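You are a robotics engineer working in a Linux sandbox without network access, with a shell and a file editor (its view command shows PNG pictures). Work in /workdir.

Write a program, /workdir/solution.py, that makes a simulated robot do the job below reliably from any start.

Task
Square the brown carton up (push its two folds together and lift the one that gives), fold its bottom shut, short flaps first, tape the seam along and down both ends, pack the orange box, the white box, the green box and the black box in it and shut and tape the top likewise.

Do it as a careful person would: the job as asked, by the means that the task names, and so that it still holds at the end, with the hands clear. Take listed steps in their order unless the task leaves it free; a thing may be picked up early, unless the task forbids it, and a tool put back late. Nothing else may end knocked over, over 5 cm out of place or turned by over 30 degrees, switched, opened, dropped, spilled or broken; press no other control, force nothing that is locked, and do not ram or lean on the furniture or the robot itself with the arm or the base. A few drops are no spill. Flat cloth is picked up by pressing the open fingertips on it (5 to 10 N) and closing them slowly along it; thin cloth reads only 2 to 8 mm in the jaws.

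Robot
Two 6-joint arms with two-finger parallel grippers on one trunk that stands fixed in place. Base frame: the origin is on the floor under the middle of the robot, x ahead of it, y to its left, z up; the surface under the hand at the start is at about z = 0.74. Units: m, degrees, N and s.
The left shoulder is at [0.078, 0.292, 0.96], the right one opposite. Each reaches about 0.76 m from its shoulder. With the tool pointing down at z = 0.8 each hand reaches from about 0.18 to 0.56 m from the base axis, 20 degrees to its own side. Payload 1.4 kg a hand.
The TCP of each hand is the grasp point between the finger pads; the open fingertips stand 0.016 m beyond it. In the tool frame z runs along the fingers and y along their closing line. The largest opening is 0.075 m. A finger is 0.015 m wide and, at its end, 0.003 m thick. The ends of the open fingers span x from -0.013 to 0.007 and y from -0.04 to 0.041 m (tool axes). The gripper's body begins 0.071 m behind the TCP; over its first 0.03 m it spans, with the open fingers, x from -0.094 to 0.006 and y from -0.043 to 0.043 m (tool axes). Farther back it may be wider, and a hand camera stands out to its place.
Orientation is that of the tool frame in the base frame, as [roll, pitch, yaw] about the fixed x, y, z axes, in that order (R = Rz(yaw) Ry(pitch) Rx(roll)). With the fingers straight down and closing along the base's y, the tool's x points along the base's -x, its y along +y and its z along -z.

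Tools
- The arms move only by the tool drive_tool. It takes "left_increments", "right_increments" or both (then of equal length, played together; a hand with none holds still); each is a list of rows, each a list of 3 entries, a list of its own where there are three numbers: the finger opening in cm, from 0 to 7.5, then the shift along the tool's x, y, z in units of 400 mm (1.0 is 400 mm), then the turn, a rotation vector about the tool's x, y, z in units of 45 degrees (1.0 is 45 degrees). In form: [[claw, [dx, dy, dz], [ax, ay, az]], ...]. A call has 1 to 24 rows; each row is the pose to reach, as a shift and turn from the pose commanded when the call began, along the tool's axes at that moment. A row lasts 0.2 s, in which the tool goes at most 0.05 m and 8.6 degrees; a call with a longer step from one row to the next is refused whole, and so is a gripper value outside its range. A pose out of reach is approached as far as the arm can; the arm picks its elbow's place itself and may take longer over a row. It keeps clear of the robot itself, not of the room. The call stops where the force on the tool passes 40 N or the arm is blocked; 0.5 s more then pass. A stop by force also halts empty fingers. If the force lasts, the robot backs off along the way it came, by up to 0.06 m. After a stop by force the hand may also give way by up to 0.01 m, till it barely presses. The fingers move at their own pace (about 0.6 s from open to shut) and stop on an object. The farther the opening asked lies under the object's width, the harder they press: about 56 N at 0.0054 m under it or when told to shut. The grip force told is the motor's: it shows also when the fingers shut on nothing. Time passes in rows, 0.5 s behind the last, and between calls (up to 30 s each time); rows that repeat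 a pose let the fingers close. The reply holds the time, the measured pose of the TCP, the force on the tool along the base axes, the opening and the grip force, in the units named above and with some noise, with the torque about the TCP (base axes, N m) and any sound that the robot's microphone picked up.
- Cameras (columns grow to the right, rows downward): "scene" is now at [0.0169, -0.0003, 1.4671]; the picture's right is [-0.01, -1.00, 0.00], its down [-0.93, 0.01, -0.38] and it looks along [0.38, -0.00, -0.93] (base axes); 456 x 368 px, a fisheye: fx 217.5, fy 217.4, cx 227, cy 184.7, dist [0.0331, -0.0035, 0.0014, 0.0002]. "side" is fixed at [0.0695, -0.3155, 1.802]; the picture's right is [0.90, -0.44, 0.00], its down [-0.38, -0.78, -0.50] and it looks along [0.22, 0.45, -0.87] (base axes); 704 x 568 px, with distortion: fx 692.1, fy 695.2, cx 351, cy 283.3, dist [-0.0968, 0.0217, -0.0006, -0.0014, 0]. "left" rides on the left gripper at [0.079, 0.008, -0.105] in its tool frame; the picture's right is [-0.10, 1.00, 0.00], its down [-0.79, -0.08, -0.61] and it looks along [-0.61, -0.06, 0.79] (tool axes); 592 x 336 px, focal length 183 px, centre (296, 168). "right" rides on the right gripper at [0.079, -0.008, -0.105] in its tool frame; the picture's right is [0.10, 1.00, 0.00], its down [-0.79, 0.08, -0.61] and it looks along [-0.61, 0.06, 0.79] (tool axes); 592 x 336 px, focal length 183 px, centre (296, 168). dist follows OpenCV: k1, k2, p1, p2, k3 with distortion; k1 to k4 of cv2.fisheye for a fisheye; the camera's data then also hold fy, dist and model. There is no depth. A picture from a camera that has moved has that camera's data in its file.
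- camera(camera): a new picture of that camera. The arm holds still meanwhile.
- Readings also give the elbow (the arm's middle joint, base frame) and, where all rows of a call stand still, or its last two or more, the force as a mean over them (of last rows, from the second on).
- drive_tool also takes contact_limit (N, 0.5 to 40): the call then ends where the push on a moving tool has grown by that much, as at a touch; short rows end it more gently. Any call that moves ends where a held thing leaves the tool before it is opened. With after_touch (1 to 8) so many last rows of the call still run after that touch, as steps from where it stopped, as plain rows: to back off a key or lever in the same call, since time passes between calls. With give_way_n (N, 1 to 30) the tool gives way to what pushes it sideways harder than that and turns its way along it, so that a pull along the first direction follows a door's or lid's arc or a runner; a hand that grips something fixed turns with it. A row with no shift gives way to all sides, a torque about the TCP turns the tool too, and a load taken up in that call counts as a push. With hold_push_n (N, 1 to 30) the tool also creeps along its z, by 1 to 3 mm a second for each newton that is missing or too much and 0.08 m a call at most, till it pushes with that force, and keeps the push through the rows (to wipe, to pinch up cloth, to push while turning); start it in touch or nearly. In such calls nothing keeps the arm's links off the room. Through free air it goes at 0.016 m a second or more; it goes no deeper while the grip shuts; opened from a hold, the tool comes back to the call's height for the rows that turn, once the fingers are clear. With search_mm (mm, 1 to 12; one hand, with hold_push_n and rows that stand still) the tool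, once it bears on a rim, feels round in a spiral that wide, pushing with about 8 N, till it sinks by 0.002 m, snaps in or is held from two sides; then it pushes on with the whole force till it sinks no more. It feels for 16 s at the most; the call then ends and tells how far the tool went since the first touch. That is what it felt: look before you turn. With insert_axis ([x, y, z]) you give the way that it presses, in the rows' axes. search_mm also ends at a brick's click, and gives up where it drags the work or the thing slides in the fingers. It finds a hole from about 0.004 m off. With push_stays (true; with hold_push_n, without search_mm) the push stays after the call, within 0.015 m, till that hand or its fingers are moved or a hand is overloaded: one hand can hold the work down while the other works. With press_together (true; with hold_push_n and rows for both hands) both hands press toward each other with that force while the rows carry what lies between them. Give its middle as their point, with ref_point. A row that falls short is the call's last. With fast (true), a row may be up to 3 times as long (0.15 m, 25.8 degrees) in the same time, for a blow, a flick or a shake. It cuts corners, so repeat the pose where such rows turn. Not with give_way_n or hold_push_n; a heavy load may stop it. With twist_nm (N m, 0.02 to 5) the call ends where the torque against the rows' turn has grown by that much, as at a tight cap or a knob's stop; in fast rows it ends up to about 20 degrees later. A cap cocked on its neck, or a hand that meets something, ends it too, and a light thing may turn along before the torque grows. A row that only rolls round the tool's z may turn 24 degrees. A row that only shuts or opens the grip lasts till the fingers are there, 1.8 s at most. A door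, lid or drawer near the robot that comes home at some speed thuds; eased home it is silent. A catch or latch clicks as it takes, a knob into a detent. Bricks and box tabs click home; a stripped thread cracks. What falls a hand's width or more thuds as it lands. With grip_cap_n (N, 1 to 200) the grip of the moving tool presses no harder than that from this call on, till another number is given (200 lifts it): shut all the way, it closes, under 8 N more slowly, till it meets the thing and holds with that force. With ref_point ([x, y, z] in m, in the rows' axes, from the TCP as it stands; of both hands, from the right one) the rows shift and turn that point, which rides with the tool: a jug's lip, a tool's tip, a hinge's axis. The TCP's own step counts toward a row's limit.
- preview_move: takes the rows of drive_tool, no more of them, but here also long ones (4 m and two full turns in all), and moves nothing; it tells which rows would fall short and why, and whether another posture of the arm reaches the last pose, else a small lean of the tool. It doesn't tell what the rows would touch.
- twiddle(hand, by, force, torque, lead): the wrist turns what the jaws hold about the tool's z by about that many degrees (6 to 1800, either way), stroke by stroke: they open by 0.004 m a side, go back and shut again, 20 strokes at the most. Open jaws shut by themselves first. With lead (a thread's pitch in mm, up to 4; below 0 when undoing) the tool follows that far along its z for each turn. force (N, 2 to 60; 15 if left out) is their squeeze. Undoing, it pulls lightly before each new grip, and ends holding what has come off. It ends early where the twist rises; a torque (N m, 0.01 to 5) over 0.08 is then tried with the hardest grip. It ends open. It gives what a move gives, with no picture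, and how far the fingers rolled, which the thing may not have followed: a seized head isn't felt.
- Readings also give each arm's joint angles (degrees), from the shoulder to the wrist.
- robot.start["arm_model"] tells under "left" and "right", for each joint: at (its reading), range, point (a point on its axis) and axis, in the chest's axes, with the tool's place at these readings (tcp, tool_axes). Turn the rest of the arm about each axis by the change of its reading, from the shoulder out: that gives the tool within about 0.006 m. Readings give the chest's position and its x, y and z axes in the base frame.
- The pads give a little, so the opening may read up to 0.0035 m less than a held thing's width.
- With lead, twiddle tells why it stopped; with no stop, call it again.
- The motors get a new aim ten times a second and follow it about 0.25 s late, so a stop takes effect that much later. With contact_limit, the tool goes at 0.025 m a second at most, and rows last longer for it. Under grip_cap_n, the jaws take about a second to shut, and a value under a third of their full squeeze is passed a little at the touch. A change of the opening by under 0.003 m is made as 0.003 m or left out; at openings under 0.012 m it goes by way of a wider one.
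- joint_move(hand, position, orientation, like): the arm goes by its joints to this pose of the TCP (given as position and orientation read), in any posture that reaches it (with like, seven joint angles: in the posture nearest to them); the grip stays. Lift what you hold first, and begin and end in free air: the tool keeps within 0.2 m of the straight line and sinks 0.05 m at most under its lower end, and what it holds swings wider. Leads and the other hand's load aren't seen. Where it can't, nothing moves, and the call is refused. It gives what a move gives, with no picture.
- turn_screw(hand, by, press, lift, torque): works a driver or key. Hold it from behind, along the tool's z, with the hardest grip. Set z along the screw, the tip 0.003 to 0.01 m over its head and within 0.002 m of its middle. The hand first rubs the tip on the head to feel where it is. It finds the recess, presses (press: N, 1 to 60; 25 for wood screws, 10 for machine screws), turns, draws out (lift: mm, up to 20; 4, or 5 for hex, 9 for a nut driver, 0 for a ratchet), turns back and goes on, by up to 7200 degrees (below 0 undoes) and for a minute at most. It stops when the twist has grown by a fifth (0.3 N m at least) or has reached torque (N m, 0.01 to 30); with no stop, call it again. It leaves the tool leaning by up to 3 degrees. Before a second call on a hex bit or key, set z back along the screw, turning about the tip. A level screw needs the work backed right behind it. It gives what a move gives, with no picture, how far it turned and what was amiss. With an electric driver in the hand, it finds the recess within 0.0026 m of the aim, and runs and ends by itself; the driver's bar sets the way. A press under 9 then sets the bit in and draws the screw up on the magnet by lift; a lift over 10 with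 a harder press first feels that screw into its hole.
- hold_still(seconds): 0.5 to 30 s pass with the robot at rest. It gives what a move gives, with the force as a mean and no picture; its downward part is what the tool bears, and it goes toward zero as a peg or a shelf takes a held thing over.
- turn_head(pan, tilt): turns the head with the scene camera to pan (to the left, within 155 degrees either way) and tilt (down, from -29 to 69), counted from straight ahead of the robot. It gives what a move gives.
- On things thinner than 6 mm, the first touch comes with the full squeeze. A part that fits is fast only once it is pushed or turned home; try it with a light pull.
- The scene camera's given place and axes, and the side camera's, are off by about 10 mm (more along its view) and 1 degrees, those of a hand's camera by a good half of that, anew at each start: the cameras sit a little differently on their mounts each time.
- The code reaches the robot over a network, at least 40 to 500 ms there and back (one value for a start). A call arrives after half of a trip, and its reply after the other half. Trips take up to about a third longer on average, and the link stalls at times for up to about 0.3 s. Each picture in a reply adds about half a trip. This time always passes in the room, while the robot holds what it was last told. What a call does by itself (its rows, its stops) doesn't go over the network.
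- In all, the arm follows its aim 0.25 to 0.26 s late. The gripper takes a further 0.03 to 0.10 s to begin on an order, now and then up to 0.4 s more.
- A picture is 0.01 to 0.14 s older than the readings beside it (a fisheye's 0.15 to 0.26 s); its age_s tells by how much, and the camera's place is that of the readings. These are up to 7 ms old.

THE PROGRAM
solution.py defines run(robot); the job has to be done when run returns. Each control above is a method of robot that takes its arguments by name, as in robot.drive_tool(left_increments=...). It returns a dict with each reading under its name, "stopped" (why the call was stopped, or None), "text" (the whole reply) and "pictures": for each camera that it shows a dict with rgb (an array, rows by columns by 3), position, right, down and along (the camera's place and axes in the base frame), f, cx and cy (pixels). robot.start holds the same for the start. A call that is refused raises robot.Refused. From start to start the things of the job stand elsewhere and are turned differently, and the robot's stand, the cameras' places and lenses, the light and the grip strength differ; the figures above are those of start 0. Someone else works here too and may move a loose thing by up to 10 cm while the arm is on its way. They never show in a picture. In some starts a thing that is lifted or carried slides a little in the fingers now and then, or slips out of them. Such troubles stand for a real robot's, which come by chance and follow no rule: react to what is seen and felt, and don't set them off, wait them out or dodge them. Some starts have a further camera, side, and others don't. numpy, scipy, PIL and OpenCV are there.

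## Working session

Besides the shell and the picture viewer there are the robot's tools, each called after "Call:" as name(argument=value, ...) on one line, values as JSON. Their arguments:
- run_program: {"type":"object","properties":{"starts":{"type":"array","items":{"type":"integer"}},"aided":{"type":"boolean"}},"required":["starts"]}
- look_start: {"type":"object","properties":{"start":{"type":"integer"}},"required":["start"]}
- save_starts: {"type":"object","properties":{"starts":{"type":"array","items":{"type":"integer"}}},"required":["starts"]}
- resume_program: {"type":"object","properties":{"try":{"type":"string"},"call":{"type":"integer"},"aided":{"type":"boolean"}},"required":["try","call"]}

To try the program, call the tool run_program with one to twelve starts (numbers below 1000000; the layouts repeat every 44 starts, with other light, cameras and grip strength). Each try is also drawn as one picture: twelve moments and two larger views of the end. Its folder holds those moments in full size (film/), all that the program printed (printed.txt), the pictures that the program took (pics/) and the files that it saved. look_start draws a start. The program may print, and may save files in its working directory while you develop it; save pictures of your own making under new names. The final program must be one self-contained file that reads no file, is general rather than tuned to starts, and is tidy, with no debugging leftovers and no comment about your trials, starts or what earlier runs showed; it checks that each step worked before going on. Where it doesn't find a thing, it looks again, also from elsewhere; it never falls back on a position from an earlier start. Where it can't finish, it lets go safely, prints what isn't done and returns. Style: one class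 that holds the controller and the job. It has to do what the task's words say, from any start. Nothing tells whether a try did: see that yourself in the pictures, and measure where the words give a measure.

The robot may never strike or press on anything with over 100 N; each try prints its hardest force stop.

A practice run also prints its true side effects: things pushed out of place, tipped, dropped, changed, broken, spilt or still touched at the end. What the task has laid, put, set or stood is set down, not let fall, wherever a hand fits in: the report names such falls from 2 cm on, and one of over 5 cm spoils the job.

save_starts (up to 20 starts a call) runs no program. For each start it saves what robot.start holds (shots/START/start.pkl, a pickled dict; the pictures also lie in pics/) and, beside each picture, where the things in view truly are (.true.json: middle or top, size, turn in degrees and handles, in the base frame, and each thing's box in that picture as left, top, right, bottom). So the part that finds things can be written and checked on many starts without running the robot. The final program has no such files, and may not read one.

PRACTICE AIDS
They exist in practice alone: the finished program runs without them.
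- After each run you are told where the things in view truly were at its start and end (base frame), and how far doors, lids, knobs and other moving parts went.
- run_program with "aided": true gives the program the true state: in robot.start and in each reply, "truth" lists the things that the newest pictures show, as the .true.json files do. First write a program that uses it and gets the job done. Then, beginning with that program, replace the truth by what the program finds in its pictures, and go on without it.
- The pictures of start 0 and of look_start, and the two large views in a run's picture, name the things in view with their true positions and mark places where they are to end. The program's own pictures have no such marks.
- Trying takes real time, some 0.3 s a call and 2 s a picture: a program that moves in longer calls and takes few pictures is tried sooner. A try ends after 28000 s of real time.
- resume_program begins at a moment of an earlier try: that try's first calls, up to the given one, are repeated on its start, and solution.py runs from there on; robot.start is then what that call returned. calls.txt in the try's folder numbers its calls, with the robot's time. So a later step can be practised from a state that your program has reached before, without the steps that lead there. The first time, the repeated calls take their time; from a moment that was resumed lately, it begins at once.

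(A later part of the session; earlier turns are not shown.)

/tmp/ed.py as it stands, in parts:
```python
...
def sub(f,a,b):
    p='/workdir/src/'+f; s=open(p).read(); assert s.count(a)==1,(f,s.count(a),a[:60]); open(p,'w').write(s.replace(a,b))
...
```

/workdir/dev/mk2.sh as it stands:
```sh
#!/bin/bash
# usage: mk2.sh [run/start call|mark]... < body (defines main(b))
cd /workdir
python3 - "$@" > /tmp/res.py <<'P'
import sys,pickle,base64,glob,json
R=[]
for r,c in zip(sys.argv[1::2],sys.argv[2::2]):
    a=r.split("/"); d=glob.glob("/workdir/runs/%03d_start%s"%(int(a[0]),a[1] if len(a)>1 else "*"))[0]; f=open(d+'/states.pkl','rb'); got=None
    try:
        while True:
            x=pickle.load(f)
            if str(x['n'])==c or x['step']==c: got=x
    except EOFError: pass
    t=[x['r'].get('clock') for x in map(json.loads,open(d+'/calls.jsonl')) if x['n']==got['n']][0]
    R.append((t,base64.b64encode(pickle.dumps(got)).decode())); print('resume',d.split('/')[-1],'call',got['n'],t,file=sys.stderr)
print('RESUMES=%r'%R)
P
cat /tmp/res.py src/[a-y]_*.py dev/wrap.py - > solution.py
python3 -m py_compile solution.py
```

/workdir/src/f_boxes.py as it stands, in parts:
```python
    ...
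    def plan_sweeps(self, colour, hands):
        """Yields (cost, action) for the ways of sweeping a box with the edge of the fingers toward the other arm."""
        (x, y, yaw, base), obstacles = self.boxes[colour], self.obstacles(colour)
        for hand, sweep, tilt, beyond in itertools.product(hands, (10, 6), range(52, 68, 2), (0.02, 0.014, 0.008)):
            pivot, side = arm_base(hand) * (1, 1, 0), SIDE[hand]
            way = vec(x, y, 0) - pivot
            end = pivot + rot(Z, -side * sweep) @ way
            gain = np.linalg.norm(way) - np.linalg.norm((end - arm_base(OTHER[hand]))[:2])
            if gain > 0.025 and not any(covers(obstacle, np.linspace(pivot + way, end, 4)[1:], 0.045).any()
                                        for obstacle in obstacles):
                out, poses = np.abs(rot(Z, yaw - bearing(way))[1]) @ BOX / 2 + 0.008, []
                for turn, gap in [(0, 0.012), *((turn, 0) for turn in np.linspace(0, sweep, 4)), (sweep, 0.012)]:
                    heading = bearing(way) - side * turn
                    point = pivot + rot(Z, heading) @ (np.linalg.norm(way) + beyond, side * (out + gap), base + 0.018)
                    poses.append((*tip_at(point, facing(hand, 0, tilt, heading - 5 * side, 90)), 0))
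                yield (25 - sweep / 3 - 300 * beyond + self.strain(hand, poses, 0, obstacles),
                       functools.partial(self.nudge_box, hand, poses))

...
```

```bash
cd /workdir; sed -n 1,250p src/a_geo.py
```

```text
"""Makes up a flat carton, tapes its bottom, packs four boxes and shuts and tapes its top.

Lengths are in metres and angles in degrees. A pose is a pair (position, rotation matrix) in the
base frame. A solid is the array of corners of a convex body.
"""
import contextlib
import functools
import itertools

import cv2
import numpy as np
from scipy.ndimage import gaussian_filter1d
from scipy.spatial.transform import Rotation
from scipy.stats import siegelslopes

LEFT, RIGHT = HANDS = ('left', 'right')
SIDE, OTHER = {LEFT: 1, RIGHT: -1}, {LEFT: RIGHT, RIGHT: LEFT}
X, Y, Z = np.eye(3)
DOWN = np.diag([-1.0, 1.0, -1.0])
TABLE = 0.74

# The arms: joint ranges, link lengths, and how far each joint yields (degrees per N m).
RANGES = np.array([[-148, 173], [-88, 118], [2, 175], [-88, 88], [2, 178], [-118, 118]], float)
SHOULDER, UPPER_ARM, WRIST = 0.02, 0.264, 0.0741
FOREARM = np.array([-0.06, 0, 0.245])
TOOL = np.array([0.044, 0, 0.1663])
YIELD = np.array([0.17, 0.17, 0.17, 5.05, 5.05, 5.05])
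FLEX = 0.00025
TIP = np.array([-0.002, 0, 0.016])
OPEN = 7.5
CHEST_PLATE = (-0.335, 0, 0, 0.83), np.array([1, 1, 0.08])
FAR_AWAY = (2, 0, 0, TABLE), np.ones(3)

# The carton's inside, the half heights of its walls, its flaps and its card; the boxes.
LENGTH, WIDTH, FLAP, CARD = 0.19, 0.13, 0.065, 0.004
HALF_FLAT = (LENGTH + WIDTH) / 2
HINGES = (0.0465, 0.042, 0.0465, 0.042)
ALL_UP, HALF_IN, SHORT_IN = (0, 0, 0, 0), (0, 58, 0, 58), (0, 95, 0, 95)
CREASED, SHUT = (52, 95, 52, 95), (90, 95, 90, 95)
FLAT = np.array([0.223, 0.328, 0.01])
BOX, BOX_ON_SIDE = np.array([0.072, 0.048, 0.034]), np.array([0.072, 0.034, 0.048])
BOXES = ('orange', 'white', 'green', 'black')
TOTE = np.array([0.19, 0.19, 0.042])

# The tape gun's frame has x from the handle to the nose and z up as it lies; it is drawn along toward -y.
ROLLER, ROLLER_RADIUS = np.array([0.1415, -0.0505, 0.003]), 0.012
SEAM = [(x, HINGES[0] + CARD / 2) for x in np.linspace(-0.085, 0.085, 18)]
ROLLER_WAY = (LENGTH / 2 + CARD + ROLLER_RADIUS, HINGES[0] + CARD / 2 + ROLLER_RADIUS)
GUN = np.array([0.307, 0.125, 0.058])
GUN_MIDDLE, GUN_WEIGHT = np.array([0.03, 0, 0]), 4.5

# For each colour: the range of log(r/g), of log(g/b) and of the brightest channel, and the mix of
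# channels that sets it off best from the bench.
MAT = np.array([93, 145, 184])
COLOURS = {
    'mat': ((-0.7, -0.28), (-0.45, -0.08), (110, 255), None),
    'brown': ((0.06, 0.36), (0.13, 0.55), (45, 255), (1, 0, -1)),
    'orange': ((0.36, 1.0), (0.15, 1.6), (60, 255), (1, 0, -1)),
    'green': ((-2.5, -0.25), (0.1, 1.2), (30, 255), (0, 1, -1)),
    'white': ((-0.12, 0.1), (-0.1, 0.1), (190, 255), (1, 0, 0)),
    'black': ((-0.2, 0.1), (-0.2, 0.1), (0, 100), (0, 0, -1)),
    'grey': ((-0.1, 0.04), (-0.08, 0.05), (115, 200), None),
    'blue': ((-2.0, -0.3), (-2.5, -0.7), (70, 255), None),
    'red': ((0.4, 3.0), (-0.3, 0.2), (70, 255), (1, -0.5, -0.5)),
}


class Failure(RuntimeError):
    """A step of the job that could not be done."""


class Stopped(Failure):
    """A move that the robot ended early."""


def vec(*values):
    return np.array(values, float)


def unit(v):
    return v / np.linalg.norm(v)


def rot(axis, degrees):
    x, y, z = axis
    cross = np.array([[0, -z, y], [z, 0, -x], [-y, x, 0]])
    angle = np.radians(degrees)
    return np.eye(3) + np.sin(angle) * cross + (1 - np.cos(angle)) * cross @ cross


def turned(rotation_vector):
    return Rotation.from_rotvec(rotation_vector, degrees=True).as_matrix()


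def turn_between(start, end):
    """The rotation vector from one orientation to another, in the axes of the first."""
    return Rotation.from_matrix(start.T @ end).as_rotvec(degrees=True)


def bearing(v):
    return np.degrees(np.arctan2(v[1], v[0]))


def wrap(angle, period):
    return (angle + period / 2) % period - period / 2


def facing(hand, lean=0, tilt=0, yaw=0, roll=0):
    """Fingers down, rolled, leant with the tips inward, tilted with the tips ahead, then yawed."""
    side = SIDE[hand]
    return rot(Z, yaw) @ rot(Y, -tilt) @ rot(X, -side * lean) @ rot(Z, side * roll) @ DOWN


def tip_at(point, axes):
    """The pose that has the fingertips at a point."""
    return point - axes @ TIP, axes


def tip_on(point, axes, normal=Z):
    """The same for shut fingers whose corner is to touch a surface there."""
    return tip_at(point + np.abs(normal @ axes) @ (0.0075, 0.003, 0) * normal, axes)


def arm_base(hand):
    return vec(0.06, 0.3 * SIDE[hand], 0.96)


def links(hand, q):
    """The shoulder, elbow, two wrist points and TCP at some joint angles, and the tool's axes."""
    side = SIDE[hand]
    steps = ((rot(Z, -side * q[0]), SHOULDER * X), (rot(Y, q[1]), UPPER_ARM * Z), (rot(Y, q[2]), FOREARM),
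             (rot(Y, q[3]), WRIST * Z), (rot(X, side * (90 - q[4])) @ rot(Z, -side * q[5]), TOOL))
    points, axes = [arm_base(hand)], np.eye(3)
    for joint, link in steps:
        axes = axes @ joint
        points.append(points[-1] + axes @ link)
    return points[1:], axes


def forward(hand, q):
    points, axes = links(hand, q)
    return points[-1], axes


def inverse(hand, position, axes):
    """The joint angles for a pose, and the reach (in mm) that the arm has left there."""
    side = SIDE[hand]
    wrist = position - axes @ TOOL - arm_base(hand)
    heading = bearing(wrist)
    local = rot(Z, -heading) @ axes
    pitch = (np.arctan2(local[0, 2], local[2, 2]) + 0.4 * np.pi) % (2 * np.pi) - 0.4 * np.pi
    out = np.hypot(*wrist[:2]) - SHOULDER - WRIST * np.sin(pitch)
    up = wrist[2] - WRIST * np.cos(pitch)
    forearm, span = np.linalg.norm(FOREARM), np.hypot(out, up)
    bend = np.arccos(np.clip((span ** 2 - UPPER_ARM ** 2 - forearm ** 2) / (2 * UPPER_ARM * forearm), -1, 1))
    shoulder = np.arctan2(out, up) - np.arctan2(forearm * np.sin(bend), UPPER_ARM + forearm * np.cos(bend))
    elbow = bend + np.arctan2(-FOREARM[0], FOREARM[2])
    q = np.degrees([0, shoulder, elbow, pitch - shoulder - elbow,
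                    np.pi / 2 + side * np.arcsin(np.clip(local[1, 2], -1, 1)),
                    -side * np.arctan2(local[1, 0], local[1, 1])])
    q[0] = -side * heading
    return q, (UPPER_ARM + forearm - span) * 1000


def arm_with_errors(hand, q, errors):
    """The tool's pose on an arm whose joints' zeros (six errors), place (three) and plumb (two) are off."""
    position, axes = forward(hand, q + errors[:6])
    plumb = rot(X, errors[9]) @ rot(Y, errors[10])
    return arm_base(hand) + plumb @ (position - arm_base(hand)) + errors[6:9], plumb @ axes


def block(low, high):
    return np.array(list(itertools.product(*zip(low, high))), float)


def placed(solid, position, axes):
    return solid @ axes.T + position


def hand_solids(opening):
    """Fingers, body, wrist and camera in the tool frame, at an opening in metres."""
    finger = vec((0.006, 0, 0.016), (-0.009, 0, 0.016), (0.006, 0.003, 0.016), (-0.009, 0.003, 0.016),
                 (0.006, 0, -0.065), (0.006, 0.024, -0.055), (-0.094, 0, -0.047), (-0.094, 0, -0.065),
                 (-0.094, 0.012, -0.055), (-0.05, 0.036, -0.06), (-0.02, 0.036, -0.06)) + opening / 2 * Y
    return [finger, finger * (1, -1, 1), block((-0.094, -0.05, -0.09), (0.006, 0.05, -0.064)),
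            block((-0.078, -0.034, -0.2), (-0.01, 0.034, -0.09)), block((0.06, -0.025, -0.127), (0.098, 0.025, -0.089))]


@functools.lru_cache
def hand_points(opening):
    """Points all over the hand, in the tool frame."""
    return np.array([a + (b - a) * share for solid in hand_solids(opening)
                     for a, b in itertools.combinations(solid, 2) for share in np.linspace(0, 1, 7)])


def clearance(pose, opening, obstacles):
    """How near a hand comes to the table or to obstacles, each a cuboid's (x, y, yaw, underside) and size."""
    points = placed(hand_points(opening), *pose[:2])
    gaps = [np.abs((points - (x, y, base + size[2] / 2)) @ rot(Z, yaw)) - size / 2 for (x, y, yaw, base), size in obstacles]
    return min([points[:, 2].min() - TABLE] + [gap.max(1).min() for gap in gaps])


def covers(obstacle, points, margin=0):
    """Whether points lie over or under an obstacle, or within a margin of that."""
    (x, y, yaw, _), size = obstacle
    return np.all(np.abs((points[..., :2] - (x, y)) @ rot(Z, yaw)[:2, :2]) < size[:2] / 2 + margin, axis=-1)


def cheapest(plans):
    """The plan with the least cost, which is its first entry, or None if no cost is finite."""
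    return min((plan for plan in plans if np.isfinite(plan[0])), key=lambda plan: plan[0], default=None)


def carton_solids(centre, axes, fold=90, upper=ALL_UP, lower=ALL_UP):
    """The carton's four walls, each followed by its flaps toward +z and -z, folded in by the given angles.

    In the carton's frame x runs along the long walls and z along the tube. The walls face -y, +x, +y and -x.
    """
    across = rot(Z, fold) @ X
    corner = -(LENGTH * X + WIDTH * across) / 2
    solids = []
    for i, along in enumerate((X, across, -X, -across)):
        span, out = (LENGTH, WIDTH)[i % 2], np.cross(along, Z)
        wall = block((-CARD / 2, 0, -HINGES[i]), (span + CARD / 2, CARD, HINGES[i]))
        flap = block((CARD / 2, -CARD / 2, 0), (span - CARD / 2, CARD / 2, FLAP + i % 2 * CARD / 2))
        solids.append(placed(wall, corner, np.c_[along, out, Z]))
        for end, angle in ((1, upper[i]), (-1, lower[i])):
            flap_axes = rot(along, -end * angle) @ np.c_[along, out, end * Z]
            solids.append(placed(flap, corner + out * CARD / 2 + end * HINGES[i] * Z, flap_axes))
        corner = corner + span * along
    return [placed(solid, centre, axes) for solid in solids]


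def lying(x, y, yaw, skew=0, fold=2):
    """The solids of the carton on its side, with its bottom toward the robot; flat unless a fold is given."""
    fold += skew * np.sin(np.radians(fold))
    centre = vec(x, y, TABLE + CARD + WIDTH / 2 * np.sin(np.radians(fold)))
    return carton_solids(centre, rot(Z, yaw) @ np.c_[-Y, Z, -X], fold)


def on_flaps(x, y, yaw, skew=0, upper=ALL_UP):
    """The solids of the carton standing on its open flaps, out of square by a skew."""
    return carton_solids(vec(x, y, TABLE + HINGES[0] + FLAP), rot(Z, yaw), 90 + skew, upper)


def upright(x, y, yaw, skew=0, upper=ALL_UP):
    """The solids of the carton standing on its shut bottom."""
    return carton_solids(vec(x, y, TABLE + HINGES[0] + CARD / 4), rot(Z, yaw), 90 + skew, upper, SHUT)
```

```bash
cd /workdir; python3 - <<'E'
exec(open('/workdir/dev/ed.py').read())
sub('f_boxes.py',"range(52, 68, 2), (0.02, 0.014, 0.008)):","range(52, 68, 2), np.arange(0.02, -0.012, -0.006)):")
E
cat dev/wrap.py | sed -n 1,140p
```

```text
# ---- dev wrapper ----
import builtins,pickle,base64,json,time,traceback
np.set_printoptions(precision=4,suppress=True,linewidth=220)
_LOG=open('log.txt','w')
def print(*a): builtins.print(*a,file=_LOG,flush=True)
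RESUME=None
V=vec; _S=[]
def _logged(name,fmt):
    f=globals()[name]
    def g(*a,**k):
        r=f(*a,**k); t=fmt(r,*a,**k)
        if t: print('  ',t)
        return r
    globals()[name]=g
_logged('fit_carton',lambda r,v,sh,*a:'carton %s %.2f %s'%(r[0].round(3),r[1],getattr(sh,'keywords','')))
_logged('tape_cover',lambda r,*a:'cover %.2f'%r)
_logged('fit_outline',lambda r,b,x0,sp,c,*a:'calib %s'%r[1].sum(0) if len(x0)>9 else 'confirm %s %s'%((r[0]*(1000,1000,1)).round(),r[1][0]) if b.__name__=='moved' else 'gunfit %s %s'%(r[0].round(3),r[1][0]) if c=='red' else '')
class Proxy:
    def __init__(p,robot):
        p.robot=robot; p.n=RESUME['n'] if RESUME else 0; p.f=open('states.pkl','wb'); p.Refused=robot.Refused; p.start=robot.start
        p.truth={}; p.note(robot.start); p.owner=None; p.j=open('calls.jsonl','w')
        if 'left_position' not in p.start: p.start=robot.hold_still(seconds=0.5); p.n+=1; p.note(p.start)
    def note(p,r):
        if r.get('truth'): p.truth={t['name']:t for t in r['truth']}
    def dump(p,step=None):
        pickle.dump({'n':p.n,'step':step,'vars':{k:(v.__name__ if callable(v) else v) for k,v in vars(p.owner).items() if k not in('robot','reading','views','shape')}},p.f); p.f.flush()
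    def __getattr__(p,name):
        def call(**kw):
            p.n+=1
            r=getattr(p.robot,name)(**kw); p.note(r)
            p.j.write(json.dumps({'n':p.n,'name':name,'r':{k:v for k,v in r.items() if k not in('pictures','text')}},default=str)+'\n'); p.j.flush()
            if r.get('stopped'): print('#%d STOPPED'%p.n,r['stopped'][:110])
            for k in r:
                if 'out of reach' in k or (k=='heard' and set(r[k].split(', '))-{'rip','snap'}): print('#%d'%p.n,k[:25],str(r[k])[:150])
            return r
        return call
class Dev(CartonPacker):
    def __init__(s,robot):
        super().__init__(Proxy(robot)); s.robot.owner=s; s.views=[]; s.trace=[]; s.done=0; _S.append(s)
        if RESUME: vars(s).update({k:globals()[v] if k in('taped','gun_shape') and v else v for k,v in RESUME['vars'].items()}); s.row=[next((b for b in s.boxes.values() if np.array_equal(b,r)),r) for r in s.row]
    def T(s,name): return s.robot.truth.get(name)
    def mark(s,name):
        s.robot.dump(name); print('== MARK',name,'call',s.robot.n,'t=%.0f'%s.reading['clock'])
    def steps(s):
        def wrap_(i,name,f):
            def g():
                try: f()
                except Exception as e:
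                    s.flush(); print('#%d FAILED'%s.robot.n,name,'|',str(e)[:90],'|','<'.join(x.name for x in traceback.extract_tb(e.__traceback__)[:0:-1])); s.show(); s.robot.dump('fail'); raise
                s.done=i+1; s.mark(name)
            return g
        names='calibrated stock lined squared stood bottom tape1 over orange white green black top tape2 home'.split()
        all_=[(n,wrap_(i,n,f)) for i,(n,(_,f)) in enumerate(zip(names,super().steps()))]
        return all_[s.done:names.index(globals().get('LAST','home'))+1]
    def play(s,rows,**kw):
        for h in rows:
            bad=min(min(*(q-RANGES[:,0]),*(RANGES[:,1]-q)) for q,c in rows[h])
            if bad<-1: print('!! joint limit',h,round(bad,1),[q.round() for q,c in rows[h] if min(*(q-RANGES[:,0]),*(RANGES[:,1]-q))==bad][0],'<'.join(x.name for x in traceback.extract_stack()[-2:-5:-1]))
        try: super().play(rows,**kw)
        finally: s.robot.dump()
    def look(s,c):
        if c=='side':
            try: s.robot.camera(camera=c); s.robot.dump()
            except s.robot.Refused: pass
            return
        v=super().look(c); s.robot.dump()
        s.views.append(dict(v,rgb=v['rgb'].astype(np.uint8),n=s.robot.n,truth=dict(s.robot.truth),why=[x.name for x in traceback.extract_stack()[-8:-1]])); return v
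    def draw(s,carton,*a,**k):
        try: return super().draw(carton,*a,**k)
        finally: h=str(s.reading.get('heard')); s.trace.append('%d,%d,%d/%d,%d'%(*(s.roller(carton)*1000).round(),*(s.force(LEFT)@carton[1]).round()[::2])+'*'*('rip' in h)+'!'*('snap' in h))
    def flush(s):
        if s.trace: print('   tape',' '.join(s.trace)); s.trace=[]
    def cut_tape(s,c): s.trace.append('press %.1f'%s.press); s.flush(); s.mark('down'); n=s.robot.n; super().cut_tape(c); print('   cut',s.robot.n-n-2,s.heard)
    def start_tape(s,c): s.gun_show(); s.mark('held'); super().start_tape(c)
    def plan_shift(s,goal):
        r=super().plan_shift(goal); print('   shift',s.gun_place.round(3),'->',goal.round(3),'cost %.2f'%r[0],'hold',[i for i,h in enumerate(s.SHIFTING_HOLDS) if h is r[1]],len(r[2])); return r
    def pick_box(s,c,h,box,*hold): r=super().pick_box(c,h,box,*hold); print('   pick',c,h,np.round(hold,3),s.opening(h),r); return r
    def nudge_box(s,h,p): print('   SWEEP' if len(p)==6 else '   turn',h); super().nudge_box(h,p)
    def bring_back(s,*a): print('   BRING BACK'); super().bring_back(*a)
    def right_gun(s): print('   RIGHT GUN'); super().right_gun(); s.mark('righted')
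    def see_slip(s,v): s.gun_show(); r=super().see_slip(v); print("   slip",(r*(1000,1000,1)).round(1)); return r
    def stow_box(s,carton,b): super().stow_box(carton,b); b[2] or s.inside(carton)
    def push_home(s,carton,*a): s.inside(carton); super().push_home(carton,*a); s.inside(carton)
    def inside(s,carton):
        c,F=carton
        if s.robot.truth: s.look(RIGHT); print('   in carton',*[(n,(((V(*t['centre'])-c*(1,1,0))@F-(0,0,0.757))*1000).round().astype(int).tolist(),round(wrap(t['yaw']-bearing(F[:,1]),180)),t['tilt']) for n in BOXES if (t:=s.T(n+' box')) and t['centre'][1]>-0.2])
    def push_long_flap(s,*a): super().push_long_flap(*a); s.show('long')
    def bear_down(s,h,*a): r=super().bear_down(h,*a); print('   bear',h,round(r*1000,1),s.force(h).round()); return r
    def push_short_flaps(s,*a): super().push_short_flaps(*a); s.show('short',())
    def gun_show(s,h=LEFT):
        g=s.T('red tape gun'); p,R=s.pose(h); G=R@s.gun_hold[1].T; p=p-G@s.gun_hold[0]
        if g: print('   gun',h,((V(*g['centre'])-p)@G*1000).round(),((V(*g['handles'][0])-p)@G*1000+(93,17,0)).round() if 'handles' in g else '')
    def find_box(s,c,v,*a):
        r=super().find_box(c,v,*a); t=s.box_show(c,v,r,1) if r is not None else 'unseen %s %s'%(c,v['camera'])
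        if t: print('  ',t)
        return r
    def box_show(s,c,v,p,sc):
        t=s.T(c+' box')
        if t:
            e=V(*(p[:2]-t['centre'][:2])*1000,wrap(p[2]-t['yaw'],180))
            if np.abs(e).max()>9 or sc<0.55: return 'see %s %s %s %.2f %s'%(c,v['camera'],e.round(),sc,'tilt %s'%t['tilt'] if t['tilt'] else '')
        elif sc<0.55: return 'see %s %s %s %.2f'%(c,v['camera'],p.round(3),sc)
    def show(s,t='',hands=HANDS):
        c=s.T('brown carton') or {}
        if c or hands: print('#%d'%s.robot.n,t,*[f"{h[0]}{s.tip(h).round(3)} F{s.force(h).round()}" for h in hands],' '.join(sorted(f"{x['name'][13:].replace(' flap','').replace(' bottom','B').replace(' top','T')}={x['now']:.0f}" for x in s.robot.truth.values() if 'now' in x and abs(x['now'])>2 and 'left wall' not in x['name'] and 'back wall' not in x['name'])),c.get('centre',''),c.get('yaw',''),c.get('tilt',''))
def main(b): b.run()
def run(robot):
    global RESUME
    for t,x in RESUMES:
        if abs(robot.start.get('clock',-9)-t)<0.3: RESUME=pickle.loads(base64.b64decode(x))
    assert RESUME or robot.start.get('clock',9)<1, robot.start.get('clock')
    b=Dev(robot)
    try: main(b)
    except BaseException: print(traceback.format_exc()[-900:])
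    finally:
        b.robot.dump('end'); pickle.dump(b.views,open('views.pkl','wb'))
```

```bash
cd /workdir; tail -25 runs/084_start81/calls.txt | cut -c1-200; cat runs/084_start81/printed.txt | tail -20 | cut -c1-250
```

```text
294 580.2 s camera
295 581.1 s drive_tool
296 581.9 s drive_tool
297 582.8 s drive_tool
298 583.6 s drive_tool
299 584.4 s drive_tool
300 585.2 s drive_tool
301 586.0 s drive_tool
302 586.9 s drive_tool
303 587.6 s drive_tool
304 588.5 s drive_tool
305 589.2 s drive_tool
306 590.1 s joint_move
307 590.9 s joint_move
308 594.5 s drive_tool
309 600.0 s drive_tool
310 602.0 s drive_tool
311 603.0 s drive_tool
312 604.0 s drive_tool
313 605.9 s drive_tool
314 607.1 s drive_tool
315 608.7 s drive_tool
316 610.1 s drive_tool
317 613.4 s drive_tool
318 615.4 s drive_tool
```

```bash
cd /workdir; dev/mk2.sh 81/22 128 <<'E'
LAST='lined'
E
```

```text
resume 081_start22 call 128 274.6
```

Call:
resume_program(try="081_start22", call=128, aided=true)

```text
start 22: the program ran to its end; ended at 408 s after 55 calls; force stops 0; side effects: none; picture: runs/085_start22/film.png
truly, at the start (base frame, m): orange box middle [0.657, -0.191, 0.757], turned 24.0 degrees; brown carton inside top [0.352, -0.016, 0.808], turned -81.0 degrees; white box middle [0.729, 0.012, 0.757], turned -117.0 degrees; green box middle [0.586, -0.07, 0.757], turned -69.0 degrees; black box middle [0.557, 0.133, 0.757], turned -70.0 degrees; brown carton left bottom flap middle [0.313, 0.008, 0.748], turned to 0.0 degrees (shut 90.0, open 0.0); brown carton front bottom flap middle [0.313, -0.022, 0.742], turned to 0.0 degrees (shut 90.0, open 0.0); brown carton left wall middle [0.387, 0.019, 0.748], turned to 2.0 degrees (shut 90.0, open 0.0);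 brown carton back bottom flap middle [0.333, -0.151, 0.75], turned to 0.0 degrees (shut 90.0, open 0.0); brown carton back wall middle [0.411, -0.139, 0.75], turned to 178.0 degrees (shut 90.0, open 0.0); brown carton left top flap middle [0.461, 0.031, 0.748], turned to 0.0 degrees (shut 90.0, open 0.0); brown carton front top flap middle [0.469, 0.001, 0.742], turned to 0.0 degrees (shut 90.0, open 0.0); brown carton back top flap middle [0.489, -0.127, 0.75], turned to 0.0 degrees (shut 90.0, open 0.0); red tape gun middle [0.521, 0.285, 0.769], turned 11.0 degrees
truly, at the end (base frame, m): orange box middle [0.408, -0.349, 0.757], turned 1.0 degrees; brown carton inside top [0.352, -0.016, 0.808], turned -81.0 degrees; white box middle [0.412, -0.588, 0.757], turned -179.0 degrees; green box middle [0.412, -0.428, 0.757], turned 0.0 degrees; black box middle [0.412, -0.509, 0.757], turned 0.0 degrees; roll hub middle [0.39, 0.455, 0.756], turned -90.0 degrees; clamp disc middle [0.4, 0.595, 0.747], turned -90.0 degrees; guard film roll middle [0.39, 0.735, 0.755], turned -90.0 degrees; white guide roller middle [0.505, 0.435, 0.762], turned -90.0 degrees
truly, parts that move: brown carton left bottom flap turns from 90 (shut) to 0 (open) degrees: 0 at the start, 0 to 0.3 on the way, 0.3 at the end; brown carton front bottom flap turns from 90 (shut) to 0 (open) degrees: 0 at the start, 0 to 0.1 on the way, 0.1 at the end; brown carton left wall turns from 90 (shut) to 0 (open) degrees: 2 at the start, 2 to 2 on the way, 2 at the end; brown carton back bottom flap turns from 90 (shut) to 0 (open) degrees: 0 at the start, 0 to 0 on the way, 0 at the end; brown carton back wall turns from 90 (shut) to 0 (open) degrees: 178 at the start, 178 to 178 on the way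, 178 at the end; brown carton left top flap turns from 90 (shut) to 0 (open) degrees: 0 at the start, 0 to 0 on the way, 0 at the end; brown carton front top flap turns from 90 (shut) to 0 (open) degrees: 0 at the start, 0 to 0 on the way, 0 at the end; brown carton back top flap turns from 90 (shut) to 0 (open) degrees: 0 at the start, 0 to 0 on the way, 0 at the end
```

```bash
cd /workdir; cp -r src /tmp/src_ctx16a; dev/mk2.sh < /dev/null
```

```text
(no output)
```

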